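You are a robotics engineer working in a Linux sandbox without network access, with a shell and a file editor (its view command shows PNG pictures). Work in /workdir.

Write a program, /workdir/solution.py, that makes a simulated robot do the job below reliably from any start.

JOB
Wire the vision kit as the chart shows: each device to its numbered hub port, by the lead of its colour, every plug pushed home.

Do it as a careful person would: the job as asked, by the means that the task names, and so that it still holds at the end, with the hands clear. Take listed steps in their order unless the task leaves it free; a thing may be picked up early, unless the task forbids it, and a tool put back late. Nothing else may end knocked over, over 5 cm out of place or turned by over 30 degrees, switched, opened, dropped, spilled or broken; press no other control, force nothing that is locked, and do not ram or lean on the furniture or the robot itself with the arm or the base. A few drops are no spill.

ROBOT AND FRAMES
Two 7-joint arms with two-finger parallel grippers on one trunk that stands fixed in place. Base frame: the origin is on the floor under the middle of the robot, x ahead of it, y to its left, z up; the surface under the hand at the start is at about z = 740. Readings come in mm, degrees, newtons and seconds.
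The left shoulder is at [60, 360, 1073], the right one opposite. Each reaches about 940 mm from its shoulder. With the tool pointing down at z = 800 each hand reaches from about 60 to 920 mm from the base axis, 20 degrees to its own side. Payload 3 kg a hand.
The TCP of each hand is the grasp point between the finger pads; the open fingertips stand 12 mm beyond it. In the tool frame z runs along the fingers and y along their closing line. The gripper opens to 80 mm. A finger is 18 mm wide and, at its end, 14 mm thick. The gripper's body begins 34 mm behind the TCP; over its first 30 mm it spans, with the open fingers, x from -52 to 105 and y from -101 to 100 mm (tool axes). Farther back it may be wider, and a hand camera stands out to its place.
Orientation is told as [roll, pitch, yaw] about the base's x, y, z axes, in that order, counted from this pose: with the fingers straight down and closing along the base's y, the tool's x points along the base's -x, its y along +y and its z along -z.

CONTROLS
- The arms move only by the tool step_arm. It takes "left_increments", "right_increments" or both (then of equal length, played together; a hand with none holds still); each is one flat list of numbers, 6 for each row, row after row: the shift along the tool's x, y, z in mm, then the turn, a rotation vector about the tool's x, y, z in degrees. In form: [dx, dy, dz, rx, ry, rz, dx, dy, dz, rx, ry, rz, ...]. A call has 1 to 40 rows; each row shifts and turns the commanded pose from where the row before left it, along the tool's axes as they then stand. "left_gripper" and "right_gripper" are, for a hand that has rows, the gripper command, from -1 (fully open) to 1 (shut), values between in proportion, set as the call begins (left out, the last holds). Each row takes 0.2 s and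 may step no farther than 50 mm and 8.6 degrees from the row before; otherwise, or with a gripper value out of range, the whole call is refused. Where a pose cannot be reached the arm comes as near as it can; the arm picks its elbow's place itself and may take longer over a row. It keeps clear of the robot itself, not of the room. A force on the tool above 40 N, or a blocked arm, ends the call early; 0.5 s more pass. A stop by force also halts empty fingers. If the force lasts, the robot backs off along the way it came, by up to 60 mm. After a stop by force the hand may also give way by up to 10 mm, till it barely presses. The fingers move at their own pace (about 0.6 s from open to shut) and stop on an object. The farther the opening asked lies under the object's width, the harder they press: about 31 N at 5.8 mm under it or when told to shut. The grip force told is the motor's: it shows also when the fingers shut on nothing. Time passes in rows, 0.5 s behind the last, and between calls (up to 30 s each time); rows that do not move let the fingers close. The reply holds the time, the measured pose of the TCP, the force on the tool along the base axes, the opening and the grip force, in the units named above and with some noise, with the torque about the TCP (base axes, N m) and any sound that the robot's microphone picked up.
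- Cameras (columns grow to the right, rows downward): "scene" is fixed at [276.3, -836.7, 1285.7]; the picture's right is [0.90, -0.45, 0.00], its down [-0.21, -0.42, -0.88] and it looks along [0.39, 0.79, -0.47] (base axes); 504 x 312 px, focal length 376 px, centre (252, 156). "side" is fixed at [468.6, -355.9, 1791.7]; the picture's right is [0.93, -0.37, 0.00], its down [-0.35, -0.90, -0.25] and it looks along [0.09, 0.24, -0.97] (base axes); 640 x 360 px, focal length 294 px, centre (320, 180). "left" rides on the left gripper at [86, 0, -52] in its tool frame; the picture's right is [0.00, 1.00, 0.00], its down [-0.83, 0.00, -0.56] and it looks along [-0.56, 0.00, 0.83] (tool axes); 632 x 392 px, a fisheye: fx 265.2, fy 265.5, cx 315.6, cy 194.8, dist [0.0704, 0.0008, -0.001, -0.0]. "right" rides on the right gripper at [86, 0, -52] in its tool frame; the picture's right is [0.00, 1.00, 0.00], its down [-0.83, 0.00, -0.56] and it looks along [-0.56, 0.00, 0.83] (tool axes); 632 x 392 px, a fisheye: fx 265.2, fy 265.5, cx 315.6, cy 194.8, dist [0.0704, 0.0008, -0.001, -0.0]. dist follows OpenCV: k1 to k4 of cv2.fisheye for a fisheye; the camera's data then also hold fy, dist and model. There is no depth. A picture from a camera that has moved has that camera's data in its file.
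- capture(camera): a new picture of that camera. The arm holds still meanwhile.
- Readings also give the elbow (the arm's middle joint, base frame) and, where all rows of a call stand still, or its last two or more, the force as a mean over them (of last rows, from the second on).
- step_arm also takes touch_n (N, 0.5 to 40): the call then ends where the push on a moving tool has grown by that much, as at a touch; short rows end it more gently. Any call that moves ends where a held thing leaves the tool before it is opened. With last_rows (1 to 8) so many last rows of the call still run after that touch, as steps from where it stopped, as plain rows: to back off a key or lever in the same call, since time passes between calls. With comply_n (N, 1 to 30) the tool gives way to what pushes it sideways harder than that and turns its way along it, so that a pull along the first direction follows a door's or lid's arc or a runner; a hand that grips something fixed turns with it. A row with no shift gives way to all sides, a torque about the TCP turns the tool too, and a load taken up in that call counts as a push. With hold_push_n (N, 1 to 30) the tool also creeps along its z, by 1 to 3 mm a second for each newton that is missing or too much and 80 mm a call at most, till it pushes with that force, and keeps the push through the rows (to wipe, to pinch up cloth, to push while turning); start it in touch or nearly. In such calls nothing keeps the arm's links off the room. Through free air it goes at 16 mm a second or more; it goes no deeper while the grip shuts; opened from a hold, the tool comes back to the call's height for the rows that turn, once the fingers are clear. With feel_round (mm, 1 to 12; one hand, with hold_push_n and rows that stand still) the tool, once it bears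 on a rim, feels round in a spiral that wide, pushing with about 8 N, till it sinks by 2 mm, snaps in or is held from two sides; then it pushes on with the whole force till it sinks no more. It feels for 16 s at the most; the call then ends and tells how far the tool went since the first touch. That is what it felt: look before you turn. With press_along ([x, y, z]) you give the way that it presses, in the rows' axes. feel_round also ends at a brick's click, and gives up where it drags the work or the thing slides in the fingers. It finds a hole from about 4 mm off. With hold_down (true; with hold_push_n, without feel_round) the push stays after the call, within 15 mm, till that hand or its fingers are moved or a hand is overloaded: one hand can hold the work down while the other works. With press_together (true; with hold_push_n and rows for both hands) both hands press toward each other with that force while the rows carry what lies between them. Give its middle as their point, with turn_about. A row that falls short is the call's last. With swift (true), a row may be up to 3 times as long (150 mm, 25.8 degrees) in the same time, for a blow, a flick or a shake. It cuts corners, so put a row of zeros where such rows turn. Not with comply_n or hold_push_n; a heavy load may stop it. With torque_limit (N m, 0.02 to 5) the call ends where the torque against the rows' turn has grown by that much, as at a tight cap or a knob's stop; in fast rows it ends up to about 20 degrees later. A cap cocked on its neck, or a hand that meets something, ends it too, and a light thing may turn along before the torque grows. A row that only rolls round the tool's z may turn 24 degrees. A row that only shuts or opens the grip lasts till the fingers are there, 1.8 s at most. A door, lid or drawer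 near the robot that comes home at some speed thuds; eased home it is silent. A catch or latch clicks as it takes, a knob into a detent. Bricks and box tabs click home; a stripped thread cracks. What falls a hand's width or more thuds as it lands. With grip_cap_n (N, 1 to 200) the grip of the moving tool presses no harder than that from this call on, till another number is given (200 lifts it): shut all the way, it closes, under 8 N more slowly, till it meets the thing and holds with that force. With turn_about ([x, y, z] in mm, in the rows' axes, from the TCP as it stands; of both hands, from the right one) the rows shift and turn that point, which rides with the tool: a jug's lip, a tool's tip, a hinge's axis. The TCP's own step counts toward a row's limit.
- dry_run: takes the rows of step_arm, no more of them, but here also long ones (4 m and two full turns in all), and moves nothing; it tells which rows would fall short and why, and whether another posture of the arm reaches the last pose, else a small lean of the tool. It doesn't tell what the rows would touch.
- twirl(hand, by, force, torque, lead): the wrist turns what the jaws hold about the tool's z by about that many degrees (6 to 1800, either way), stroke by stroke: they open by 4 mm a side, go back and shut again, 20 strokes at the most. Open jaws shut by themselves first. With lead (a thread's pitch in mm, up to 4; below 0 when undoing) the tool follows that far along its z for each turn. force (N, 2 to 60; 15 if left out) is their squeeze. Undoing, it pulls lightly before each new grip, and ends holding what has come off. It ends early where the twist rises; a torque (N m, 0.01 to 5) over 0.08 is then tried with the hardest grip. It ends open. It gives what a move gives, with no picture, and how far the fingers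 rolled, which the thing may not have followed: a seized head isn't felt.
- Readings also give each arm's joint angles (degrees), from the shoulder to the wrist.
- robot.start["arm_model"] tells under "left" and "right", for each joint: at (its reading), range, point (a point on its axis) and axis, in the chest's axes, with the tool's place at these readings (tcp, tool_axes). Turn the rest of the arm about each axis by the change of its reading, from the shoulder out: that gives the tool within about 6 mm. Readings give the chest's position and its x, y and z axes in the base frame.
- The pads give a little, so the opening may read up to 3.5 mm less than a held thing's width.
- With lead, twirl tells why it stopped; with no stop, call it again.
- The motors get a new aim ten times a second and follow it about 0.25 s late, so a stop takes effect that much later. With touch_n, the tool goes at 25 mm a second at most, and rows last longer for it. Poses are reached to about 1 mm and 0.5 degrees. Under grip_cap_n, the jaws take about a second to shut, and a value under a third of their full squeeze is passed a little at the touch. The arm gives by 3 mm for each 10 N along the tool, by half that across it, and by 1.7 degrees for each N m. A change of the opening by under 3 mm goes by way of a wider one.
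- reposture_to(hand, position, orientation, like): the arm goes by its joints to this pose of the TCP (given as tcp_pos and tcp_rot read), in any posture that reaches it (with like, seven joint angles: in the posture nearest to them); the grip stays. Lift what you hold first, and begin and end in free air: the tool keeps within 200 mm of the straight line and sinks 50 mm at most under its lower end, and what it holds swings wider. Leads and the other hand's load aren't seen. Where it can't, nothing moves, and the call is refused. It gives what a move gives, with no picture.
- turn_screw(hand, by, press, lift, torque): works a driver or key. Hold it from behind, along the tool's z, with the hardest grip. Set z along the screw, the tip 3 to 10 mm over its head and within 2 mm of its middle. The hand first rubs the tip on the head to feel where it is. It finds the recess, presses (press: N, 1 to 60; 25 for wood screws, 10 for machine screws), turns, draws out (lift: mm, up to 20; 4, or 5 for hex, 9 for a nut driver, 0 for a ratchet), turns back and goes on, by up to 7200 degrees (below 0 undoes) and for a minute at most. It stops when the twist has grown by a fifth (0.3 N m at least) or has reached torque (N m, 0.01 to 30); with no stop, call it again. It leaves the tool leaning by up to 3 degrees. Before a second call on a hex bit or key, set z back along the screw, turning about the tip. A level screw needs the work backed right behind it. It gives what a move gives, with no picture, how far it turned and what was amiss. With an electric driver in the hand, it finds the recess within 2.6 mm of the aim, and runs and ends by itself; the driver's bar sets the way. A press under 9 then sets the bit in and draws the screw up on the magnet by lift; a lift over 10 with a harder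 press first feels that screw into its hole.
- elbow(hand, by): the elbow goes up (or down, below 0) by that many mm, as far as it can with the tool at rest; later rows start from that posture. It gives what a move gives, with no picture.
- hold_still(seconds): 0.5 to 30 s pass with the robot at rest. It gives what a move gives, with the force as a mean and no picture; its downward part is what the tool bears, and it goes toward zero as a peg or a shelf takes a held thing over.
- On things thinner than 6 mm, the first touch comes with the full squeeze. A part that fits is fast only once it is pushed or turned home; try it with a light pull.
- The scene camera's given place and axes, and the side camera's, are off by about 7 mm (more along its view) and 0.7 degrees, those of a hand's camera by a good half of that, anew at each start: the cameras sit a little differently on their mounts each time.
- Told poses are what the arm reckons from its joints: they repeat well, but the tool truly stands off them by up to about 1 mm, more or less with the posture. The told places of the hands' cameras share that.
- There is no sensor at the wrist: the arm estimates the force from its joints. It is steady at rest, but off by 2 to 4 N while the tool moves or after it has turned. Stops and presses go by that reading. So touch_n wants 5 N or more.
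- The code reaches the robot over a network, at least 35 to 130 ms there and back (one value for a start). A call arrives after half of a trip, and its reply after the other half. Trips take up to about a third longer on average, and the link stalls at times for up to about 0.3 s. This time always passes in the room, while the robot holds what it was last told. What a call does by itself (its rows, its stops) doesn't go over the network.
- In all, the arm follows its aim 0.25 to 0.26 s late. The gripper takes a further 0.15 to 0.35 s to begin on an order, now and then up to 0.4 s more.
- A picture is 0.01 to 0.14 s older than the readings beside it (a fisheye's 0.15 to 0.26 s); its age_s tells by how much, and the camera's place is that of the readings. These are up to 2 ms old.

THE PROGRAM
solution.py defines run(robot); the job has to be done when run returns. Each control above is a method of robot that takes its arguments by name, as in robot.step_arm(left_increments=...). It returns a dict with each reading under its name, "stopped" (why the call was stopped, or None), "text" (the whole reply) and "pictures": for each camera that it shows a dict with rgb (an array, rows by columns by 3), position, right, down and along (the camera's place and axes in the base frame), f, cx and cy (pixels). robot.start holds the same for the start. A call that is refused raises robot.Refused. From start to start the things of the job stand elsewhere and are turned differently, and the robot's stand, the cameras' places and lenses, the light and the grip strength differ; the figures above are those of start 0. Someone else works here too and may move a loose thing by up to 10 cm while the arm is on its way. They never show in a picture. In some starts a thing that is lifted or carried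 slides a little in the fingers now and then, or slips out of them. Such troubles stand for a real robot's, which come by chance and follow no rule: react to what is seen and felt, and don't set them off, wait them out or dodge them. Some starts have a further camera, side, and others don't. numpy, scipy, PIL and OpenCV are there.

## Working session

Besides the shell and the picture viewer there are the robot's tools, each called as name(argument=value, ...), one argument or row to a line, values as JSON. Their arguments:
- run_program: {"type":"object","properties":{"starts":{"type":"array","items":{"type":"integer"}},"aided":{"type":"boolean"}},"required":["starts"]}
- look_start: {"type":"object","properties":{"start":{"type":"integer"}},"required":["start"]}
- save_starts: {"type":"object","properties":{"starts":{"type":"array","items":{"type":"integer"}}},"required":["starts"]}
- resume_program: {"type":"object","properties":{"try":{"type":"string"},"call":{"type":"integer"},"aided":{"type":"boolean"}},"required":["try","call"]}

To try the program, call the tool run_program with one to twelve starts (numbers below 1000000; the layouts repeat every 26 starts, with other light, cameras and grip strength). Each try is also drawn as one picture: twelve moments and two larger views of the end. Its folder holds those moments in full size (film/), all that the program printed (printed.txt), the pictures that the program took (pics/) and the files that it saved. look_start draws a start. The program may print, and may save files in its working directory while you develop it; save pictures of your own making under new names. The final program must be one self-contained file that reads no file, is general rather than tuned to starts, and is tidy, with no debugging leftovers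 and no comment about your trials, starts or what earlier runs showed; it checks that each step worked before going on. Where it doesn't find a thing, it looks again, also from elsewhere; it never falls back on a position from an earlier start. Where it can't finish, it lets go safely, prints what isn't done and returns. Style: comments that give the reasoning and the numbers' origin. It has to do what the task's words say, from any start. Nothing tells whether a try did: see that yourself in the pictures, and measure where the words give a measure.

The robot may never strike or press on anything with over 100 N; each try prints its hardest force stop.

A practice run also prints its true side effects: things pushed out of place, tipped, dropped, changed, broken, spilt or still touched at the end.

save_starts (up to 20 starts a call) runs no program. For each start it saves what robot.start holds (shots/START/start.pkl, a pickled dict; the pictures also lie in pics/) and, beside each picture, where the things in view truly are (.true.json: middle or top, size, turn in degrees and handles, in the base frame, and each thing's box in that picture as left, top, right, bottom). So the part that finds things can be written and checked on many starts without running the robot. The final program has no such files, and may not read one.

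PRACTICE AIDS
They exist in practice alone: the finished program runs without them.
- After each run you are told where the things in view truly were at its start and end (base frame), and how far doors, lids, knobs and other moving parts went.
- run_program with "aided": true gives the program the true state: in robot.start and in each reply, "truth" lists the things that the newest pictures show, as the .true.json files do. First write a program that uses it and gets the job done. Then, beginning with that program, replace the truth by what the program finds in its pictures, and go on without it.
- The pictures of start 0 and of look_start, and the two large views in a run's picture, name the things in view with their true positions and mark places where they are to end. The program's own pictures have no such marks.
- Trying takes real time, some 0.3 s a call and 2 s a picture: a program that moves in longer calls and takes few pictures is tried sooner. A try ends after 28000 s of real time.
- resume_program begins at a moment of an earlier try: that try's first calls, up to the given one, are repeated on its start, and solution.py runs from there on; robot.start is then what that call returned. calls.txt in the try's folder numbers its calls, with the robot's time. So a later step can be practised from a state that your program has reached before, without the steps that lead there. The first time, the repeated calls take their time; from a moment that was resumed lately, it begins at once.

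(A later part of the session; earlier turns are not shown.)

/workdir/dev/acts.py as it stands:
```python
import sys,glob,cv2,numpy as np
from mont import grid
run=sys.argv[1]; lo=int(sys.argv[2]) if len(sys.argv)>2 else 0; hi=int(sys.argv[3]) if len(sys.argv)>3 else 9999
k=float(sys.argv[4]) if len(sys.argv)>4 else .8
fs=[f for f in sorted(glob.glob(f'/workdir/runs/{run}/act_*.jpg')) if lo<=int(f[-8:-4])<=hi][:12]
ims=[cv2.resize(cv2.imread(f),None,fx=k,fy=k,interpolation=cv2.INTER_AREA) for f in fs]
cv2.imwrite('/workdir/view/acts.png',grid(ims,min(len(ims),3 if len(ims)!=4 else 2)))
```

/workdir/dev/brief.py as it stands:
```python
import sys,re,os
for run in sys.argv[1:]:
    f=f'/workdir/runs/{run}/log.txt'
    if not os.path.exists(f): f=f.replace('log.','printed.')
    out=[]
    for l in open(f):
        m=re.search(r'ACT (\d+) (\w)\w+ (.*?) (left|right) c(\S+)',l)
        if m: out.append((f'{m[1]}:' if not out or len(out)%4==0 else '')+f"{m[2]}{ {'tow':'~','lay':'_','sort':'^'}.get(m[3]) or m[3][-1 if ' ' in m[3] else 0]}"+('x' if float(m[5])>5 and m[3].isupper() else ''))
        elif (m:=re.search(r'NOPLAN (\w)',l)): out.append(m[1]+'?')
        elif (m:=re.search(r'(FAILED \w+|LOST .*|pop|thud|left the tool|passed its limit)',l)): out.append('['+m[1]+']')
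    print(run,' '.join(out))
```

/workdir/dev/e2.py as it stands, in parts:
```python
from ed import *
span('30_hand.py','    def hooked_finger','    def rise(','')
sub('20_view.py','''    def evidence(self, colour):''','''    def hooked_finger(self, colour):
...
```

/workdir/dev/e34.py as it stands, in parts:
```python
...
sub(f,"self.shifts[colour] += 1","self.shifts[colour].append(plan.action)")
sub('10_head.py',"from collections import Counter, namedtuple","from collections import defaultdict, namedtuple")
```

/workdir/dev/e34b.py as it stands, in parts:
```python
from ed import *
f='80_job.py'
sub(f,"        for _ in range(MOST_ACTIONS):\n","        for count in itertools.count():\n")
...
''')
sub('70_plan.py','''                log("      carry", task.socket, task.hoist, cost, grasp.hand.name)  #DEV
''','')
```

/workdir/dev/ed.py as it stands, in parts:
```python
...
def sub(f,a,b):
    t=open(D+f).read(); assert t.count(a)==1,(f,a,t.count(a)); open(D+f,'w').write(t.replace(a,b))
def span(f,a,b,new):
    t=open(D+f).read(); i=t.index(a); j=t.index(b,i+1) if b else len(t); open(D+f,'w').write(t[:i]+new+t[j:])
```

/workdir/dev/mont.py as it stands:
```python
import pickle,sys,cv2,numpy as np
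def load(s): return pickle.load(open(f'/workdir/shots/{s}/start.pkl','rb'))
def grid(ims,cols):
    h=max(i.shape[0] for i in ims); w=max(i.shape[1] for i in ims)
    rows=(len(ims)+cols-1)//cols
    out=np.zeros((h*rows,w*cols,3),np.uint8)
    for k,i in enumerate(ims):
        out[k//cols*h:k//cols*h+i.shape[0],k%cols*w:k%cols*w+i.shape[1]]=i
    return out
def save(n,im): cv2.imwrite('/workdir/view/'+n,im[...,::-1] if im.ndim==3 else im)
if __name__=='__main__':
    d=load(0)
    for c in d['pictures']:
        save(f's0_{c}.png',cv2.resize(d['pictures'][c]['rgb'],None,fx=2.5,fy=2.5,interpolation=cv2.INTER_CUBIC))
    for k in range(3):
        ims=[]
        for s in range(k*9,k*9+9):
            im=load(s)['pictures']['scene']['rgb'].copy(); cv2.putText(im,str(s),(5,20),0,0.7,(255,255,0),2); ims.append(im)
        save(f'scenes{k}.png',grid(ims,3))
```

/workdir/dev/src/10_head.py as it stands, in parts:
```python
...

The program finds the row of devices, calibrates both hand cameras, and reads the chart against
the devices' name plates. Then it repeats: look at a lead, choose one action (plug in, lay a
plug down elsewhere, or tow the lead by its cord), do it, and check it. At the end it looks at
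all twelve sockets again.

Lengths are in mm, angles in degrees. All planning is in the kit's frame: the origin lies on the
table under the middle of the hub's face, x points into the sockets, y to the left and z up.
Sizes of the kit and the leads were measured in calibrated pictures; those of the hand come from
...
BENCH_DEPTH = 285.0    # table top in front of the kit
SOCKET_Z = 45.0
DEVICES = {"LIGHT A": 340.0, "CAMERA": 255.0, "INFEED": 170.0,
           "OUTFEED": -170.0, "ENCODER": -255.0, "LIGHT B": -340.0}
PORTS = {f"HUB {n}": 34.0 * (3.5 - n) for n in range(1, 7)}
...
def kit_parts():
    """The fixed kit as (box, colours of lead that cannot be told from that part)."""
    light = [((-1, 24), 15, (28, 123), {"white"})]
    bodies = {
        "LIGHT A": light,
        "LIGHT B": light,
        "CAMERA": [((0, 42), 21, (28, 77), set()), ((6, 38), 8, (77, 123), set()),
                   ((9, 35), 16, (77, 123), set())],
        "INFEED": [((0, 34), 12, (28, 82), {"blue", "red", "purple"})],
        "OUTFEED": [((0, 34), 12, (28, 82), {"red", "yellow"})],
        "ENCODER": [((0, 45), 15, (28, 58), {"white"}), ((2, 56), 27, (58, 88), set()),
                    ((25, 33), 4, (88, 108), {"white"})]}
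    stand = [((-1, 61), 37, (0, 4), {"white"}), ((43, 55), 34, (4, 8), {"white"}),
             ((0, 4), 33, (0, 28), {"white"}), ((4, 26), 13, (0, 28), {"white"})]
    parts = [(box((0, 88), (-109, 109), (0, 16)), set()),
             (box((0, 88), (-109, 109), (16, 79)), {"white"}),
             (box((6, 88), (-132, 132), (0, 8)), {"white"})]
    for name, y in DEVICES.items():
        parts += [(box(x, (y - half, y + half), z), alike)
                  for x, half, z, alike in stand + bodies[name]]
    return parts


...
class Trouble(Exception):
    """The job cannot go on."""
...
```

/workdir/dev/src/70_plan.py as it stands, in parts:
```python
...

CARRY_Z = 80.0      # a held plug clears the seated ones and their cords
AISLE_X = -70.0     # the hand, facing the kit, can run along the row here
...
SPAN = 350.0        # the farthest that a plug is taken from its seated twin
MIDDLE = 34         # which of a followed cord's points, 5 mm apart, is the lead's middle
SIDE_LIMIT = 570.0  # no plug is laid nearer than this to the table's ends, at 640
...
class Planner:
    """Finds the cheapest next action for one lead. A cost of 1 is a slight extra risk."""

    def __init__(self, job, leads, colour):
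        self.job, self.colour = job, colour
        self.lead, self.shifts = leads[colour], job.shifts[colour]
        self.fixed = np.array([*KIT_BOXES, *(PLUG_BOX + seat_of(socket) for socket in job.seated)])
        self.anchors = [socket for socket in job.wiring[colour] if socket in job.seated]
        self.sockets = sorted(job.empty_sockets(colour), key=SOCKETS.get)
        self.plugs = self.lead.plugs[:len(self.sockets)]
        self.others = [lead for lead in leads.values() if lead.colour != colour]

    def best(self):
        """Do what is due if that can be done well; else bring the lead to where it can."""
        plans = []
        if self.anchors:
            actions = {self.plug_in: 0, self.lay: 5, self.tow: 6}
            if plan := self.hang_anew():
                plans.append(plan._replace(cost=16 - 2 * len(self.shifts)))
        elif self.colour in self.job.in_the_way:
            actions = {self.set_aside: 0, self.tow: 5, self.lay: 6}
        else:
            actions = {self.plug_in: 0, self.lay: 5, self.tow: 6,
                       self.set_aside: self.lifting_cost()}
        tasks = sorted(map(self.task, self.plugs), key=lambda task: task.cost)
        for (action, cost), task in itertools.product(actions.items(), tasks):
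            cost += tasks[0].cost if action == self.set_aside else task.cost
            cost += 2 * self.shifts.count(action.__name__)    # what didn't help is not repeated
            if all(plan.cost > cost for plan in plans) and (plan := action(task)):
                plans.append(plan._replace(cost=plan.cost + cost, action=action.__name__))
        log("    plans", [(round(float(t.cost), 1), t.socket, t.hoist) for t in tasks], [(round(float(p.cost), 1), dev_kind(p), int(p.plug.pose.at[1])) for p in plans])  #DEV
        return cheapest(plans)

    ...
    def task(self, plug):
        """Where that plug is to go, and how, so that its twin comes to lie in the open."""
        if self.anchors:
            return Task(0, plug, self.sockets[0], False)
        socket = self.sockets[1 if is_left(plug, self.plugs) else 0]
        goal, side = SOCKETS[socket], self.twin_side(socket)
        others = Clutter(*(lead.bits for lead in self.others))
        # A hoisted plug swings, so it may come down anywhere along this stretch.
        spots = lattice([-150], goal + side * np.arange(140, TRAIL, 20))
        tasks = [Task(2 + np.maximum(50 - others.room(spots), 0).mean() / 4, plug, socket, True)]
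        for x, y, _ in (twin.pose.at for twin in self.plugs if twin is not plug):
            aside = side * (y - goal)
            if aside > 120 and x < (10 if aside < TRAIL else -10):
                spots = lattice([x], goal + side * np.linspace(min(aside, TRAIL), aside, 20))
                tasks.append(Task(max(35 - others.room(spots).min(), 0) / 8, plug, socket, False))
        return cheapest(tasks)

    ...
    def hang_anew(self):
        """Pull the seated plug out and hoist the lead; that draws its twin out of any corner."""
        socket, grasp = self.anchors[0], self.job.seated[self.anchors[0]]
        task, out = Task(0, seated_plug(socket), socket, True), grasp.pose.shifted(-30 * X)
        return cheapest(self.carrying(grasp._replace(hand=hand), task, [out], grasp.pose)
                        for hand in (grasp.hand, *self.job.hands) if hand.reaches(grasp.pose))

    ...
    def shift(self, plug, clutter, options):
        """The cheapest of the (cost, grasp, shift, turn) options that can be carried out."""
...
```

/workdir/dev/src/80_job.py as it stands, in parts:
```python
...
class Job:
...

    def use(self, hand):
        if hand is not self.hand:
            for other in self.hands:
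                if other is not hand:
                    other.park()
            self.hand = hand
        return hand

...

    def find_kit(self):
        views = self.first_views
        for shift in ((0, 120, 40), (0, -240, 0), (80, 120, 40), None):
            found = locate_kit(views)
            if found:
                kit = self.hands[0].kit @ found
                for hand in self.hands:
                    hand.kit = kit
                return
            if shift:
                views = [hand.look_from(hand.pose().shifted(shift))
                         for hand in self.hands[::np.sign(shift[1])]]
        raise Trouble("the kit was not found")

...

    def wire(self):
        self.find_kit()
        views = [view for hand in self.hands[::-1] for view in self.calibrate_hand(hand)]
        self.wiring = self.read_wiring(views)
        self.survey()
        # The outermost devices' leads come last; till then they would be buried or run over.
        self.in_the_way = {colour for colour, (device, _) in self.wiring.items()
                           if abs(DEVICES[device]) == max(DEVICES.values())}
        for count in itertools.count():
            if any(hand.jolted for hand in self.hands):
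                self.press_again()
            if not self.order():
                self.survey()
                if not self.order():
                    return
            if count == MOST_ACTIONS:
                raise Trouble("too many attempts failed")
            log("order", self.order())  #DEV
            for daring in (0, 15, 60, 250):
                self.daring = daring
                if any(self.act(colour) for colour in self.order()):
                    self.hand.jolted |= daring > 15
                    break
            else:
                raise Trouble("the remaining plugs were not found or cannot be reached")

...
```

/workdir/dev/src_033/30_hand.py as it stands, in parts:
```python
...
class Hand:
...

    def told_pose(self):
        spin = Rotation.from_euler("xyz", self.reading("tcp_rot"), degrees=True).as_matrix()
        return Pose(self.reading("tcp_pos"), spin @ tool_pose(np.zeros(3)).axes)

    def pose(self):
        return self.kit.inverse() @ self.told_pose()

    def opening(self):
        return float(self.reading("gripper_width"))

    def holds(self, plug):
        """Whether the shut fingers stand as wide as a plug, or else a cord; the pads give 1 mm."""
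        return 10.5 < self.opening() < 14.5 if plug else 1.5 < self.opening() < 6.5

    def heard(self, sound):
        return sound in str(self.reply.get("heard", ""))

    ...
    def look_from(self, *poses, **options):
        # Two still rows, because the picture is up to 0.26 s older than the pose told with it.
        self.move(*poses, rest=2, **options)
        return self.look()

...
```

```bash
cd /workdir/dev && cp -r src src_035 && cat > e36.py <<'EOF'
from ed import *
f='10_head.py'
span(f,"The program finds the row","Lengths are in mm",'''The program finds the row of devices, calibrates both hand cameras, and reads the chart against
the devices' name plates. It lays the two outermost devices' leads out of the way, and then wires
from the hub outward. Each round it looks at one lead, chooses one action (plug in, or else bring
the plug to where the fingers can take it) and checks the outcome by the grip's width, the plug's
snap and the next pictures. At the end it looks at all twelve sockets again.

''')
sub(f,'''SOCKET_Z = 45.0
''','''SOCKET_Z = 45.0
# The hub and the devices are screwed down in one row, which is located as a whole.
''')
sub(f,'''    light = [((-1, 24)''','''    # Each part of a device: its x range, half its width, its z range, and those colours.
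    light = [((-1, 24)''')
f='30_hand.py'
span(f,'''        """Whether the shut fingers stand as wide''',"    def heard",'''        """Whether the shut fingers stand as wide as a plug, or else a cord.

        A plug measures 13 mm over its sides and 18 over its edges; the pads give 1 to 2 mm.
        """
        return 10.5 < self.opening() < 18 if plug else 1.5 < self.opening() < 6.5

''')
sub(f,"    def told_pose(self):\n",'''    def told_pose(self):
        """The tool's pose in the base frame."""
''')
sub(f,'''        # Two still rows, because the picture is up to 0.26 s older than the pose told with it.
''','''        """Move, and stand for two rows: a picture is up to 0.26 s older than its told pose."""
''')
f='70_plan.py'
span(f,"CARRY_Z = 80.0","MIDDLE = 34",'''CARRY_Z = 80.0      # a held plug clears the seated ones and their cords, which are 52 mm high
AISLE_X = -70.0     # the hand, facing the kit, can run along the row here
SWEEP_Z = 200.0     # a trailing cord clears what lies on the table
ARC = 370.0         # a hanging lead's length from plug to plug; its middle stays a little bent
HANG_Z = ARC + 70   # a lead that hangs from one plug clears the wired cords
TRAIL = 280.0       # how far aside the twin of a plug at SWEEP_Z trails, on a sagging cord
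STAND_OFF = 17.0    # from the seat to where a plug is lowered: its pin, and 7.5 mm of doubt
RELEASE_OPENING = 20.0    # frees a plug, and still fits between its neighbours at the hub
SPAN = ARC - 20     # the farthest that a plug is taken from its seated twin
''')
sub(f,'''    """Finds the cheapest next action for one lead. A cost of 1 is a slight extra risk."""''','''    """Finds the cheapest next action for one lead.

    Costs are weights, not measurements: 1 is a slight extra risk, 5 is one more action.
    """''')
sub(f,'''            if plan := self.hang_anew():
''','''            # Undoing a plug is the last resort, but comes nearer with each fruitless shift.
            if plan := self.hang_anew():
''')
sub(f,'''        for x, y, _ in (twin.pose.at for twin in self.plugs if twin is not plug):
            aside = side * (y - goal)
''','''        for x, y, _ in (twin.pose.at for twin in self.plugs if twin is not plug):
            # The twin can trail if it lies in front of the kit, on the side where it belongs.
            aside = side * (y - goal)
''')
f='80_job.py'
sub(f,"    def use(self, hand):\n",'''    def use(self, hand):
        """Make that hand the working one."""
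''')
sub(f,"    def find_kit(self):\n",'''    def find_kit(self):
        """Locate the kit in the first pictures, or else from three more places."""
''')
sub(f,"    def wire(self):\n",'''    def wire(self):
        """Do the whole job, or raise Trouble."""
''')
sub(f,'''                    self.hand.jolted |= daring > 15
''','''                    self.hand.jolted |= daring > 15    # it may have trodden on a wired cord
''')
EOF
python3 e36.py; ./build.sh final; awk 'length>100' ../solution.py; python3 -m pyflakes ../solution.py 2>&1 | head; wc -l ../solution.py; ./build.sh dev/x1.py; python3 nums.py 17 20 21 23 3 4 6 8 22 24 20 4
```

```text
python3.13: No module named pyflakes
1773 ../solution.py
[760127, 630468, 167461, 879941, 271391, 103172, 345234, 515952, 816448, 767856, 774404, 781408]
```

run_program(
  starts=[760127,630468,167461,879941,271391,103172,345234,515952,816448,767856,774404,781408],
)

```text
start 760127: the program ran to its end; ended at 715 s after 409 calls; force stops 0; side effects: none; picture: runs/036_start760127/film.png
truly, at the start (base frame, mm): yellow lead middle [641.0, 16.0, 743.0]; yellow plug middle [726.0, 99.0, 746.0], turned -58.0 degrees; yellow plug middle [751.0, 58.0, 746.0], turned -58.0 degrees; red lead middle [521.0, 165.0, 737.0]; red plug middle [602.0, 237.0, 746.0], turned -46.0 degrees; red plug middle [635.0, 202.0, 746.0], turned -47.0 degrees; white lead middle [653.0, -181.0, 743.0]; white plug middle [678.0, -66.0, 746.0], turned -24.0 degrees; white plug middle [722.0, -85.0, 746.0], turned -24.0 degrees; green lead middle [471.0, 99.0, 729.0]; green plug middle [578.0, 143.0, 747.0], turned -80.0 degrees; green plug middle [587.0, 96.0, 747.0], turned -80.0 degrees; purple lead middle [643.0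, -416.0, 743.0]; purple plug middle [732.0, -339.0, 746.0], turned -61.0 degrees; purple plug middle [756.0, -381.0, 746.0], turned -61.0 degrees; blue lead middle [688.0, -307.0, 743.0]
truly, at the end (base frame, mm): yellow lead middle [684.0, 162.0, 765.0]; yellow plug middle [776.0, 290.0, 785.0], turned -91.0 degrees; yellow plug middle [776.0, 35.0, 785.0], turned -90.0 degrees; red lead middle [680.0, 91.0, 767.0]; red plug middle [776.0, 205.0, 785.0], turned -90.0 degrees; red plug middle [776.0, -33.0, 785.0], turned -90.0 degrees; white lead middle [673.0, 12.0, 762.0]; white plug middle [775.0, 119.0, 785.0], turned -87.0 degrees; white plug middle [776.0, -67.0, 785.0], turned -90.0 degrees; green lead middle [677.0, -109.0, 763.0]; green plug middle [776.0, 1.0, 785.0], turned -90.0 degrees; green plug middle [776.0, -220.0, 785.0], turned -90.0 degrees; purple lead middle [674.0, -203.0, 763.0]; purple plug middle [776.0, -101.0, 785.0], turned -90.0 degrees; purple plug middle [775.0, -305.0, 786.0], turned -90.0 degrees; blue lead middle [683.0, -257.0, 770.0]
All twelve plugs are home as the chart shows.

start 630468: the program ran to its end; ended at 656 s after 388 calls; force stops 0; side effects: none; picture: runs/036_start630468/film.png
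truly, at the start (base frame, mm): yellow lead middle [673.0, -33.0, 743.0]; yellow plug middle [706.0, 80.0, 746.0], turned -28.0 degrees; yellow plug middle [748.0, 58.0, 746.0], turned -28.0 degrees; red lead middle [735.0, 301.0, 758.0]; red plug middle [811.0, 383.0, 746.0], turned -58.0 degrees; red plug middle [837.0, 342.0, 747.0], turned -58.0 degrees; white lead middle [630.0, -135.0, 744.0]; white plug middle [712.0, -51.0, 747.0], turned -56.0 degrees; white plug middle [740.0, -91.0, 746.0], turned -56.0 degrees; green lead middle [670.0, 83.0, 743.0]; green plug middle [713.0, 190.0, 746.0], turned -29.0 degrees; green plug middle [755.0, 167.0, 746.0], turned -29.0 degrees; purple lead middle [651.0, -362.0, 744.0]; purple plug middle [760.0, -316.0, 747.0], turned -75.0 degrees; purple plug middle [767.0, -357.0, 746.0], turned -76.0 degrees; blue lead middle [663.0, -315.0, 744.0]
truly, at the end (base frame, mm): yellow lead middle [684.0, 162.0, 765.0]; yellow plug middle [776.0, 290.0, 785.0], turned -90.0 degrees; yellow plug middle [776.0, 35.0, 785.0], turned -90.0 degrees; red lead middle [681.0, 83.0, 771.0]; red plug middle [776.0, 205.0, 785.0], turned -90.0 degrees; red plug middle [775.0, -33.0, 784.0], turned -91.0 degrees; white lead middle [672.0, 27.0, 762.0]; white plug middle [776.0, 120.0, 785.0], turned -70.0 degrees; white plug middle [776.0, -67.0, 785.0], turned -90.0 degrees; green lead middle [688.0, -118.0, 762.0]; green plug middle [776.0, 1.0, 785.0], turned -90.0 degrees; green plug middle [776.0, -220.0, 785.0], turned 90.0 degrees; purple lead middle [674.0, -203.0, 763.0]; purple plug middle [776.0, -101.0, 785.0], turned -90.0 degrees; purple plug middle [776.0, -305.0, 786.0], turned -90.0 degrees; blue lead middle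 [683.0, -261.0, 768.0]
All twelve plugs are home as the chart shows.

start 167461: the program ran to its end; ended at 890 s after 523 calls; force stops 0; side effects: none; picture: runs/036_start167461/film.png
truly, at the start (base frame, mm): yellow lead middle [627.0, -40.0, 743.0]; yellow plug middle [698.0, 55.0, 746.0], turned -47.0 degrees; yellow plug middle [729.0, 17.0, 746.0], turned -49.0 degrees; red lead middle [634.0, 263.0, 743.0]; red plug middle [747.0, 299.0, 746.0], turned -84.0 degrees; red plug middle [752.0, 252.0, 746.0], turned -84.0 degrees; white lead middle [634.0, -171.0, 757.0]; white plug middle [704.0, -79.0, 747.0], turned -129.0 degrees; white plug middle [724.0, -103.0, 746.0], turned 6.0 degrees; green lead middle [600.0, 101.0, 743.0]; green plug middle [682.0, 186.0, 746.0], turned -56.0 degrees; green plug middle [709.0, 146.0, 746.0], turned -56.0 degrees; purple lead middle [669.0, -422.0, 743.0]; purple plug middle [676.0, -304.0, 746.0], turned -15.0 degrees; purple plug middle [723.0, -316.0, 746.0], turned -15.0 degrees; blue lead middle [665.0, -279.0, 743.0]
truly, at the end (base frame, mm): yellow lead middle [684.0, 161.0, 766.0]; yellow plug middle [776.0, 290.0, 785.0], turned -90.0 degrees; yellow plug middle [776.0, 35.0, 785.0], turned -90.0 degrees; red lead middle [678.0, 88.0, 766.0]; red plug middle [776.0, 205.0, 785.0], turned -90.0 degrees; red plug middle [776.0, -33.0, 786.0], turned -90.0 degrees; white lead middle [673.0, 28.0, 761.0]; white plug middle [776.0, 120.0, 785.0], turned 119.0 degrees; white plug middle [776.0, -67.0, 785.0], turned -90.0 degrees; green lead middle [677.0, -109.0, 762.0]; green plug middle [776.0, 1.0, 785.0], turned -90.0 degrees; green plug middle [776.0, -220.0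, 785.0], turned -90.0 degrees; purple lead middle [674.0, -203.0, 764.0]; purple plug middle [776.0, -101.0, 785.0], turned -90.0 degrees; purple plug middle [776.0, -305.0, 785.0], turned -90.0 degrees; blue lead middle [686.0, -256.0, 771.0]
All twelve plugs are home as the chart shows.

start 879941: the program ran to its end; ended at 669 s after 387 calls; force stops 0; side effects: none; picture: runs/036_start879941/film.png
truly, at the start (base frame, mm): yellow lead middle [616.0, -10.0, 743.0]; yellow plug middle [717.0, 51.0, 746.0], turned -71.0 degrees; yellow plug middle [733.0, 6.0, 746.0], turned -71.0 degrees; red lead middle [551.0, 212.0, 743.0]; red plug middle [643.0, 287.0, 746.0], turned -62.0 degrees; red plug middle [665.0, 245.0, 746.0], turned -62.0 degrees; white lead middle [599.0, -200.0, 743.0]; white plug middle [675.0, -111.0, 746.0], turned -52.0 degrees; white plug middle [705.0, -149.0, 746.0], turned -52.0 degrees; green lead middle [673.0, 17.0, 748.0]; green plug middle [695.0, 130.0, 746.0], turned -23.0 degrees; green plug middle [739.0, 112.0, 746.0], turned -23.0 degrees; purple lead middle [665.0, -479.0, 743.0]; purple plug middle [719.0, -374.0, 746.0], turned -39.0 degrees; purple plug middle [756.0, -404.0, 746.0], turned -39.0 degrees; blue lead middle [633.0, -365.0, 743.0]
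truly, at the end (base frame, mm): yellow lead middle [684.0, 112.0, 765.0]; yellow plug middle [776.0, 240.0, 785.0], turned -90.0 degrees; yellow plug middle [776.0, -15.0, 785.0], turned -90.0 degrees; red lead middle [679.0, 35.0, 764.0]; red plug middle [776.0, 155.0, 784.0], turned -90.0 degrees; red plug middle [776.0, -83.0, 785.0], turned -90.0 degrees; white lead middle [672.0, -24.0, 761.0]; white plug middle [776.0, 70.0, 785.0], turned -90.0 degrees; white plug middle [776.0, -117.0, 785.0], turned -91.0 degrees; green lead middle [677.0, -159.0, 765.0]; green plug middle [776.0, -49.0, 785.0], turned -90.0 degrees; green plug middle [776.0, -270.0, 785.0], turned -91.0 degrees; purple lead middle [674.0, -251.0, 762.0]; purple plug middle [776.0, -151.0, 785.0], turned -90.0 degrees; purple plug middle [776.0, -355.0, 785.0], turned -90.0 degrees; blue lead middle [683.0, -309.0, 769.0]
All twelve plugs are home as the chart shows.

start 271391: the program ran to its end; ended at 768 s after 480 calls; force stops 0; side effects: none; picture: runs/036_start271391/film.png
truly, at the start (base frame, mm): yellow lead middle [623.0, 96.0, 743.0]; yellow plug middle [707.0, 179.0, 746.0], turned -57.0 degrees; yellow plug middle [733.0, 138.0, 746.0], turned -57.0 degrees; red lead middle [844.0, 341.0, 746.0]; red plug middle [814.0, 459.0, 747.0], turned -11.0 degrees; red plug middle [861.0, 449.0, 746.0], turned -11.0 degrees; white lead middle [596.0, -49.0, 743.0]; white plug middle [681.0, 33.0, 746.0], turned -58.0 degrees; white plug middle [707.0, -7.0, 746.0], turned -58.0 degrees; green lead middle [645.0, 237.0, 743.0]; green plug middle [751.0, 290.0, 746.0], turned -75.0 degrees; green plug middle [763.0, 244.0, 746.0], turned -75.0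 degrees; purple lead middle [685.0, -312.0, 743.0]; purple plug middle [732.0, -203.0, 746.0], turned -35.0 degrees; purple plug middle [771.0, -231.0, 746.0], turned -35.0 degrees; blue lead middle [634.0, -194.0, 743.0]
truly, at the end (base frame, mm): yellow lead middle [684.0, 261.0, 765.0]; yellow plug middle [776.0, 390.0, 786.0], turned -90.0 degrees; yellow plug middle [776.0, 135.0, 785.0], turned -90.0 degrees; red lead middle [680.0, 175.0, 766.0]; red plug middle [776.0, 305.0, 785.0], turned -90.0 degrees; red plug middle [775.0, 67.0, 786.0], turned -90.0 degrees; white lead middle [672.0, 126.0, 761.0]; white plug middle [776.0, 220.0, 785.0], turned -90.0 degrees; white plug middle [776.0, 33.0, 785.0], turned -90.0 degrees; green lead middle [677.0, -9.0, 763.0]; green plug middle [776.0, 101.0, 785.0], turned -90.0 degrees; green plug middle [776.0, -120.0, 785.0], turned -90.0 degrees; purple lead middle [674.0, -102.0, 763.0]; purple plug middle [776.0, -1.0, 785.0], turned -90.0 degrees; purple plug middle [776.0, -205.0, 785.0], turned -91.0 degrees; blue lead middle [684.0, -161.0, 767.0]
All twelve plugs are home as the chart shows.

start 103172: the program ran to its end; ended at 1282 s after 882 calls; force stops 0; side effects: vision red lead a on the floor; vision red lead b on the floor; picture: runs/036_start103172/film.png
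truly, at the start (base frame, mm): yellow lead middle [624.0, -43.0, 743.0]; yellow plug middle [687.0, 56.0, 746.0], turned -45.0 degrees; yellow plug middle [722.0, 22.0, 746.0], turned -45.0 degrees; red lead middle [709.0, 179.0, 743.0]; red plug middle [733.0, 295.0, 746.0], turned -23.0 degrees; red plug middle [777.0, 275.0, 746.0], turned -23.0 degrees; white lead middle [630.0, -153.0, 743.0]; white plug middle [688.0, -51.0, 746.0], turned -42.0 degrees; white plug middle [724.0, -83.0, 746.0], turned -42.0 degrees; green lead middle [646.0, 134.0, 744.0]; green plug middle [759.0, 162.0, 747.0], turned -88.0 degrees; green plug middle [764.0, 115.0, 747.0], turned -89.0 degrees; purple lead middle [644.0, -284.0, 744.0]; purple plug middle [759.0, -252.0, 747.0], turned -86.0 degrees; purple plug middle [759.0, -301.0, 746.0], turned -85.0 degrees; blue lead middle [664.0, -257.0, 744.0]
truly, at the end (base frame, mm): yellow lead middle [684.0, 162.0, 765.0]; yellow plug middle [776.0, 290.0, 785.0], turned -90.0 degrees; yellow plug middle [776.0, 35.0, 785.0], turned -89.0 degrees; red lead middle [503.0, 327.0, 3.0]; red plug middle [530.0, 404.0, 7.0], turned -46.0 degrees; red plug middle [547.0, 452.0, 6.0], turned 6.0 degrees; white lead middle [680.0, 9.0, 771.0]; white plug middle [776.0, 120.0, 785.0], turned -89.0 degrees; white plug middle [776.0, -67.0, 785.0], turned -90.0 degrees; green lead middle [697.0, -71.0, 775.0]; green plug middle [776.0, -220.0, 785.0], turned 90.0 degrees; green plug middle [776.0, 1.0, 785.0], turned 89.0 degrees; purple lead middle [674.0, -204.0, 771.0]; purple plug middle [776.0, -305.0, 785.0], turned 90.0 degrees; purple plug middle [776.0, -101.0, 785.0], turned 89.0 degrees; blue lead middle [685.0, -262.0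, 772.0]
solution.py:1610: RuntimeWarning: Mean of empty slice
  log("    hover", np.nanmean(depths), np.mean(depths < -2.5), np.isnan(depths).mean())  #DEV
Stopped: the remaining plugs were not found or cannot be reached
Not done: red plug in CAMERA, red plug in HUB 3

start 345234: the program ran to its end; ended at 867 s after 498 calls; force stops 0; side effects: none; picture: runs/036_start345234/film.png
truly, at the start (base frame, mm): yellow lead middle [593.0, -36.0, 744.0]; yellow plug middle [672.0, 55.0, 746.0], turned -53.0 degrees; yellow plug middle [701.0, 10.0, 747.0], turned -54.0 degrees; red lead middle [482.0, 238.0, 733.0]; red plug middle [593.0, 275.0, 746.0], turned -83.0 degrees; red plug middle [598.0, 227.0, 747.0], turned -83.0 degrees; white lead middle [617.0, -107.0, 743.0]; white plug middle [719.0, -46.0, 747.0], turned -68.0 degrees; white plug middle [733.0, -91.0, 746.0], turned -71.0 degrees; green lead middle [691.0, 8.0, 743.0]; green plug middle [725.0, 121.0, 746.0], turned -28.0 degrees; green plug middle [767.0, 98.0, 746.0], turned -28.0 degrees; purple lead middle [590.0, -321.0, 743.0]; purple plug middle [700.0, -279.0, 747.0], turned -78.0 degrees; purple plug middle [708.0, -326.0, 746.0], turned -78.0 degrees; blue lead middle [648.0, -267.0, 744.0]
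truly, at the end (base frame, mm): yellow lead middle [683.0, 161.0, 767.0]; yellow plug middle [776.0, 290.0, 785.0], turned -90.0 degrees; yellow plug middle [776.0, 35.0, 784.0], turned -90.0 degrees; red lead middle [679.0, 86.0, 766.0]; red plug middle [776.0, 205.0, 785.0], turned -90.0 degrees; red plug middle [776.0, -33.0, 785.0], turned -90.0 degrees; white lead middle [672.0, 26.0, 762.0]; white plug middle [776.0, 120.0, 785.0], turned -90.0 degrees; white plug middle [776.0, -67.0, 785.0], turned -90.0 degrees; green lead middle [677.0, -109.0, 763.0]; green plug middle [776.0, 1.0, 785.0], turned -90.0 degrees; green plug middle [776.0, -220.0, 785.0], turned -90.0 degrees; purple lead middle [674.0, -202.0, 763.0]; purple plug middle [776.0, -101.0, 785.0], turned -90.0 degrees; purple plug middle [776.0, -305.0, 785.0], turned -90.0 degrees; blue lead middle [683.0, -260.0, 767.0]
solution.py:1610: RuntimeWarning: Mean of empty slice
  log("    hover", np.nanmean(depths), np.mean(depths < -2.5), np.isnan(depths).mean())  #DEV
All twelve plugs are home as the chart shows.

start 515952: the program ran to its end; ended at 703 s after 419 calls; force stops 0; side effects: none; picture: runs/036_start515952/film.png
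truly, at the start (base frame, mm): yellow lead middle [649.0, -5.0, 743.0]; yellow plug middle [720.0, 89.0, 746.0], turned -49.0 degrees; yellow plug middle [751.0, 53.0, 746.0], turned -49.0 degrees; red lead middle [591.0, 283.0, 743.0]; red plug middle [683.0, 357.0, 746.0], turned -63.0 degrees; red plug middle [705.0, 314.0, 746.0], turned -63.0 degrees; white lead middle [610.0, -164.0, 743.0]; white plug middle [678.0, -67.0, 746.0], turned -47.0 degrees; white plug middle [711.0, -102.0, 746.0], turned -47.0 degrees; green lead middle [653.0, 135.0, 743.0]; green plug middle [732.0, 223.0, 746.0], turned -54.0 degrees; green plug middle [761.0, 184.0, 746.0], turned -54.0 degrees; purple lead middle [631.0, -328.0, 744.0]; purple plug middle [746.0, -290.0, 746.0], turned -79.0 degrees; purple plug middle [741.0, -322.0, 746.0], turned -74.0 degrees; blue lead middle [623.0, -283.0, 744.0]
truly, at the end (base frame, mm): yellow lead middle [684.0, 161.0, 766.0]; yellow plug middle [776.0, 290.0, 785.0], turned -90.0 degrees; yellow plug middle [776.0, 35.0, 785.0], turned -90.0 degrees; red lead middle [679.0, 86.0, 765.0]; red plug middle [776.0, 205.0, 785.0], turned -90.0 degrees; red plug middle [776.0, -33.0, 785.0], turned -90.0 degrees; white lead middle [672.0, 26.0, 761.0]; white plug middle [776.0, 120.0, 785.0], turned -89.0 degrees; white plug middle [776.0, -67.0, 785.0], turned -90.0 degrees; green lead middle [677.0, -108.0, 763.0]; green plug middle [776.0, 1.0, 785.0], turned -89.0 degrees; green plug middle [776.0, -220.0, 785.0], turned -90.0 degrees; purple lead middle [674.0, -206.0, 763.0]; purple plug middle [776.0, -101.0, 785.0], turned -90.0 degrees; purple plug middle [776.0, -305.0, 785.0], turned -90.0 degrees; blue lead middle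 [684.0, -263.0, 767.0]
All twelve plugs are home as the chart shows.

start 816448: the program ran to its end; ended at 742 s after 426 calls; force stops 0; side effects: none; picture: runs/036_start816448/film.png
truly, at the start (base frame, mm): yellow lead middle [661.0, 79.0, 744.0]; yellow plug middle [699.0, 174.0, 746.0], turned -12.0 degrees; yellow plug middle [746.0, 165.0, 746.0], turned -12.0 degrees; red lead middle [693.0, 303.0, 743.0]; red plug middle [730.0, 404.0, 746.0], turned -14.0 degrees; red plug middle [776.0, 393.0, 746.0], turned -14.0 degrees; white lead middle [619.0, -15.0, 743.0]; white plug middle [719.0, 49.0, 746.0], turned -69.0 degrees; white plug middle [736.0, 4.0, 746.0], turned -69.0 degrees; green lead middle [679.0, 141.0, 743.0]; green plug middle [693.0, 258.0, 746.0], turned -18.0 degrees; green plug middle [738.0, 243.0, 746.0], turned -18.0 degrees; purple lead middle [650.0, -253.0, 743.0]; purple plug middle [752.0, -194.0, 746.0], turned -72.0 degrees; purple plug middle [767.0, -240.0, 747.0], turned -72.0 degrees; blue lead middle [606.0, -111.0, 743.0]
truly, at the end (base frame, mm): yellow lead middle [685.0, 267.0, 765.0]; yellow plug middle [776.0, 390.0, 785.0], turned -90.0 degrees; yellow plug middle [776.0, 135.0, 785.0], turned -90.0 degrees; red lead middle [680.0, 191.0, 765.0]; red plug middle [776.0, 305.0, 785.0], turned -90.0 degrees; red plug middle [775.0, 67.0, 784.0], turned -90.0 degrees; white lead middle [672.0, 125.0, 761.0]; white plug middle [776.0, 220.0, 785.0], turned -90.0 degrees; white plug middle [776.0, 33.0, 785.0], turned -90.0 degrees; green lead middle [677.0, -8.0, 762.0]; green plug middle [776.0, 101.0, 785.0], turned -89.0 degrees; green plug middle [776.0, -120.0, 785.0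], turned -90.0 degrees; purple lead middle [674.0, -102.0, 762.0]; purple plug middle [776.0, -1.0, 785.0], turned -90.0 degrees; purple plug middle [776.0, -205.0, 785.0], turned -90.0 degrees; blue lead middle [683.0, -161.0, 767.0]
All twelve plugs are home as the chart shows.

start 767856: the program ran to its end; ended at 639 s after 389 calls; force stops 0; side effects: none; picture: runs/036_start767856/film.png
truly, at the start (base frame, mm): yellow lead middle [655.0, 41.0, 743.0]; yellow plug middle [703.0, 150.0, 746.0], turned -35.0 degrees; yellow plug middle [741.0, 120.0, 746.0], turned -39.0 degrees; red lead middle [544.0, 207.0, 743.0]; red plug middle [568.0, 323.0, 746.0], turned -23.0 degrees; red plug middle [612.0, 304.0, 746.0], turned -23.0 degrees; white lead middle [649.0, -59.0, 743.0]; white plug middle [736.0, 17.0, 746.0], turned -59.0 degrees; white plug middle [749.0, -1.0, 746.0], turned -50.0 degrees; green lead middle [666.0, 195.0, 743.0]; green plug middle [722.0, 299.0, 746.0], turned -40.0 degrees; green plug middle [759.0, 268.0, 746.0], turned -40.0 degrees; purple lead middle [664.0, -342.0, 743.0]; purple plug middle [714.0, -236.0, 746.0], turned -37.0 degrees; purple plug middle [753.0, -265.0, 746.0], turned -37.0 degrees; blue lead middle [668.0, -213.0, 743.0]
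truly, at the end (base frame, mm): yellow lead middle [684.0, 261.0, 765.0]; yellow plug middle [776.0, 390.0, 785.0], turned -90.0 degrees; yellow plug middle [776.0, 135.0, 785.0], turned -90.0 degrees; red lead middle [680.0, 184.0, 764.0]; red plug middle [776.0, 305.0, 785.0], turned -90.0 degrees; red plug middle [776.0, 67.0, 785.0], turned -90.0 degrees; white lead middle [672.0, 126.0, 761.0]; white plug middle [776.0, 220.0, 785.0], turned -90.0 degrees; white plug middle [776.0, 33.0, 785.0], turned -90.0 degrees; green lead middle [677.0, -8.0, 763.0]; green plug middle [776.0, 101.0, 785.0], turned -90.0 degrees; green plug middle [776.0, -120.0, 785.0], turned -90.0 degrees; purple lead middle [674.0, -102.0, 763.0]; purple plug middle [776.0, -1.0, 785.0], turned -90.0 degrees; purple plug middle [776.0, -205.0, 785.0], turned -90.0 degrees; blue lead middle [683.0, -160.0, 766.0]
All twelve plugs are home as the chart shows.

start 774404: the program ran to its end; ended at 741 s after 462 calls; force stops 0; side effects: none; picture: runs/036_start774404/film.png
truly, at the start (base frame, mm): yellow lead middle [673.0, -33.0, 743.0]; yellow plug middle [706.0, 80.0, 746.0], turned -28.0 degrees; yellow plug middle [748.0, 58.0, 746.0], turned -28.0 degrees; red lead middle [735.0, 301.0, 758.0]; red plug middle [811.0, 383.0, 746.0], turned -58.0 degrees; red plug middle [837.0, 342.0, 747.0], turned -58.0 degrees; white lead middle [630.0, -135.0, 744.0]; white plug middle [712.0, -51.0, 747.0], turned -56.0 degrees; white plug middle [740.0, -91.0, 746.0], turned -56.0 degrees; green lead middle [670.0, 83.0, 743.0]; green plug middle [713.0, 190.0, 746.0], turned -29.0 degrees; green plug middle [755.0, 167.0, 746.0], turned -29.0 degrees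; purple lead middle [651.0, -362.0, 744.0]; purple plug middle [760.0, -316.0, 747.0], turned -75.0 degrees; purple plug middle [767.0, -357.0, 746.0], turned -76.0 degrees; blue lead middle [663.0, -315.0, 744.0]
truly, at the end (base frame, mm): yellow lead middle [684.0, 161.0, 765.0]; yellow plug middle [776.0, 290.0, 785.0], turned -90.0 degrees; yellow plug middle [775.0, 35.0, 786.0], turned -90.0 degrees; red lead middle [687.0, 91.0, 777.0]; red plug middle [776.0, 205.0, 785.0], turned -90.0 degrees; red plug middle [776.0, -33.0, 785.0], turned -90.0 degrees; white lead middle [673.0, 27.0, 762.0]; white plug middle [776.0, 120.0, 785.0], turned -120.0 degrees; white plug middle [776.0, -67.0, 785.0], turned -90.0 degrees; green lead middle [677.0, -106.0, 762.0]; green plug middle [776.0, 1.0, 785.0], turned -90.0 degrees; green plug middle [776.0, -220.0, 785.0], turned -90.0 degrees; purple lead middle [674.0, -202.0, 764.0]; purple plug middle [776.0, -101.0, 785.0], turned -90.0 degrees; purple plug middle [776.0, -305.0, 785.0], turned -90.0 degrees; blue lead middle [683.0, -262.0, 768.0]
All twelve plugs are home as the chart shows.

start 781408: the program ran to its end; ended at 1001 s after 582 calls; force stops 0; side effects: none; picture: runs/036_start781408/film.png
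truly, at the start (base frame, mm): yellow lead middle [624.0, -43.0, 743.0]; yellow plug middle [687.0, 56.0, 746.0], turned -45.0 degrees; yellow plug middle [722.0, 22.0, 746.0], turned -45.0 degrees; red lead middle [709.0, 179.0, 743.0]; red plug middle [733.0, 295.0, 746.0], turned -23.0 degrees; red plug middle [777.0, 275.0, 746.0], turned -23.0 degrees; white lead middle [630.0, -153.0, 743.0]; white plug middle [688.0, -51.0, 746.0], turned -42.0 degrees; white plug middle [724.0, -83.0, 746.0], turned -42.0 degrees; green lead middle [646.0, 134.0, 744.0]; green plug middle [759.0, 162.0, 747.0], turned -88.0 degrees; green plug middle [764.0, 115.0, 747.0], turned -89.0 degrees; purple lead middle [644.0, -284.0, 744.0]; purple plug middle [759.0, -252.0, 747.0], turned -86.0 degrees; purple plug middle [759.0, -301.0, 746.0], turned -85.0 degrees; blue lead middle [664.0, -257.0, 744.0]
truly, at the end (base frame, mm): yellow lead middle [682.0, 160.0, 770.0]; yellow plug middle [776.0, 35.0, 785.0], turned 90.0 degrees; yellow plug middle [775.0, 289.0, 783.0], turned 91.0 degrees; red lead middle [679.0, 89.0, 764.0]; red plug middle [776.0, 205.0, 785.0], turned -89.0 degrees; red plug middle [775.0, -33.0, 785.0], turned -91.0 degrees; white lead middle [685.0, -3.0, 764.0]; white plug middle [776.0, 119.0, 785.0], turned -87.0 degrees; white plug middle [776.0, -67.0, 785.0], turned -90.0 degrees; green lead middle [683.0, -87.0, 762.0]; green plug middle [775.0, 1.0, 784.0], turned -90.0 degrees; green plug middle [775.0, -219.0, 785.0], turned -93.0 degrees; purple lead middle [674.0, -203.0, 766.0]; purple plug middle [776.0, -101.0, 785.0], turned -138.0 degrees; purple plug middle [776.0, -305.0, 785.0], turned -90.0 degrees; blue lead middle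 [683.0, -261.0, 767.0]
All twelve plugs are home as the chart shows.
```

```bash
cd /workdir/dev && python3 brief.py $(cd ../runs; ls -d 036_*); python3 acts.py 036_start103172 50 520 0.66; grep -E "ACT|!|FAILED|LOST|carried|HOOK" ../runs/036_start103172/log.txt | awk -F'[][ ]' '$2>140 && $2<520' | cut -c1-200
```

```text
036_start103172 55:b^ b? y^ y? 120:wI w4 g^ g^ 209:g2 gO p5 p!x [pop] pE r? b6 341:bB r? y1 yA r? r? r^ [thud] r? r? r? r?
036_start167461 55:b^ y^ y? b? 121:w^ [FAILED take] w~ w^ [FAILED take] w~ w_ [FAILED take] 200:wIx w4 g2 gO 279:p5 pE r3 r~ 357:r~ r!x [pop] rC 417:y1 yA b6 bB
036_start271391 55:b^ b? y^ y? 120:wI w4 g2x gO 198:p5 pE r^ r3 330:r!x [pop] rC b6 397:bB y1 yA
036_start345234 55:b^ b? y^ y? 119:w4 wI g~ g~ 200:g2x [pop] [LOST INFEED] wI 283:gO p~ p5 pE 353:r3 rC b6 bB 436:y1 yA
036_start515952 55:b^ b? y^ y? 119:wI w4 g2x gO 199:p5 pE r3 rC 276:bBx b~ b~ b6 356:y1 yA
036_start630468 55:b^ b? y^ y? 114:wI w4 g2x gO 195:p5 pE r^ r3 271:rC b6 bB y1 348:yA
036_start760127 55:b^ b? y^ y? 119:wI w4 gO g~ 195:g~ g2 r3 rC 269:p5 pE y1 yA 345:b6 bB
036_start767856 55:b^ b? y^ y? 119:w~ wI w4 g2x 196:gO r3 rC p5 267:pE b6 bB y1 349:yA
036_start774404 55:b^ b? y^ y? 119:wI w4 g2x gO 200:p5 pE [FAILED take] pEx [FAILED take] pEx r^ r3 310:r~ r~ rC b6 388:bB y1 yA
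036_start781408 55:b^ b? y^ y? 120:wI w4 g^ g2 201:gO p~ p5 p_ 271:pE r? b6 bB 344:r^ r_ r3 rC 429:y1 [FAILED push] y^ [left the tool] 476:y^ y1 y~ yA
036_start816448 55:b^ b? y^ y? 112:wI w4 g~ g2x 188:gO p5 pE [FAILED push] 246:pE r^ r3 rC 328:b6 bB y1 yA
036_start879941 55:b^ y^ y? b? 120:wI w4 g2x gO 211:p5 pE r3 rC 290:y1 yA b6 bB
[157 262s] ACT 157 green sort right c-0.9 [-217.6  165.    13.4] yaw -45 tilt 0 open 18.0 -> [-255.  -255.    13.4] -57 z 260.0
[165 294s]     carried 2.3
[183 313s] ACT 183 green sort right c12.1 [-257.3 -261.9   13.4] yaw 85 tilt 0 open 18.0 -> [-255.  -255.    13.4] -57 z 265.0
[191 340s]     carried 2.6
[209 360s] ACT 209 green HUB 2 right c2.4 [-104.6 -158.4   16.2] yaw 21 tilt 25 open 31.04 -> [-38.5  51.   54.6] 0 z 200.0
[226 388s]     plans [(0.0, 'OUTFEED', False)] [(16.0, 'HUB 2!', 51), (0.5, 'OUTFEED', -146)]
[226 388s] ACT 226 green OUTFEED right c0.5 [ -95.5 -139.3   16.1] yaw -52 tilt 25 open 31.04 -> [ -38.5 -170.    54.6] 0 z 80.0
[244 417s] ACT 244 purple HUB 5 right c2.7 [ -35.8 -265.6   17. ] yaw 12 tilt 28 open 35.12 -> [-40.5 -51.   54.7] 0 z 200.0
[262 447s]     plans [(0.0, 'ENCODER', False)] [(16.0, 'HUB 5!', -51)]
[262 447s] ACT 262 purple HUB 5! right c16.0 [-27.3 -50.1  54.8] yaw 0 tilt 27 open 20.0 -> [-44.3 -50.1  54.8] 0 z 170.0
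[268 457s]    ! step_arm pop 
[287 493s]     plans [(0.0, 'ENCODER', False)] [(16.0, 'HUB 5!', -51), (0.4, 'ENCODER', -300)]
[287 493s] ACT 287 purple ENCODER right c0.4 [-143.8 -291.6   16.1] yaw -69 tilt 25 open 31.04 -> [ -38.5 -255.    54.6] 0 z 80.0
[318 546s] ACT 318 blue HUB 6 right c0.0 [ -93.  -480.5   17.2] yaw -3 tilt 25 open 26.0 -> [-38.5 -85.   54.6] 0 z 200.0
[341 583s]     plans [(0.0, 'LIGHT B', False)] [(16.0, 'HUB 6!', -85), (0.5, 'LIGHT B', -319)]
[341 583s] ACT 341 blue LIGHT B right c0.5 [-140.  -312.2   16.1] yaw -55 tilt 25 open 31.04 -> [ -38.5 -345.1   53.1] 0 z 80.0
[365 629s] ACT 365 yellow HUB 1 left c0.0 [-87.7 477.8  16.1] yaw -1 tilt 25 open 26.0 -> [-38.5  85.   54.6] 0 z 200.0
[388 665s]     plans [(0.0, 'LIGHT A', False)] [(16.0, 'HUB 1!', 85), (0.3, 'LIGHT A', 334)]
[388 665s] ACT 388 yellow LIGHT A left c0.3 [-142.2  326.6   16.1] yaw 59 tilt 25 open 31.04 -> [-38.5 345.1  53.1] 0 z 80.0
[419 720s] ACT 419 red sort left c17.6 [-137.8  -41.5   15. ] yaw -50 tilt 12 open 26.75 -> [-255.  425.   15.] -98 z 300.0
[426 750s]     carried 2.6
[428 753s]    ! step_arm thud, thud 
```

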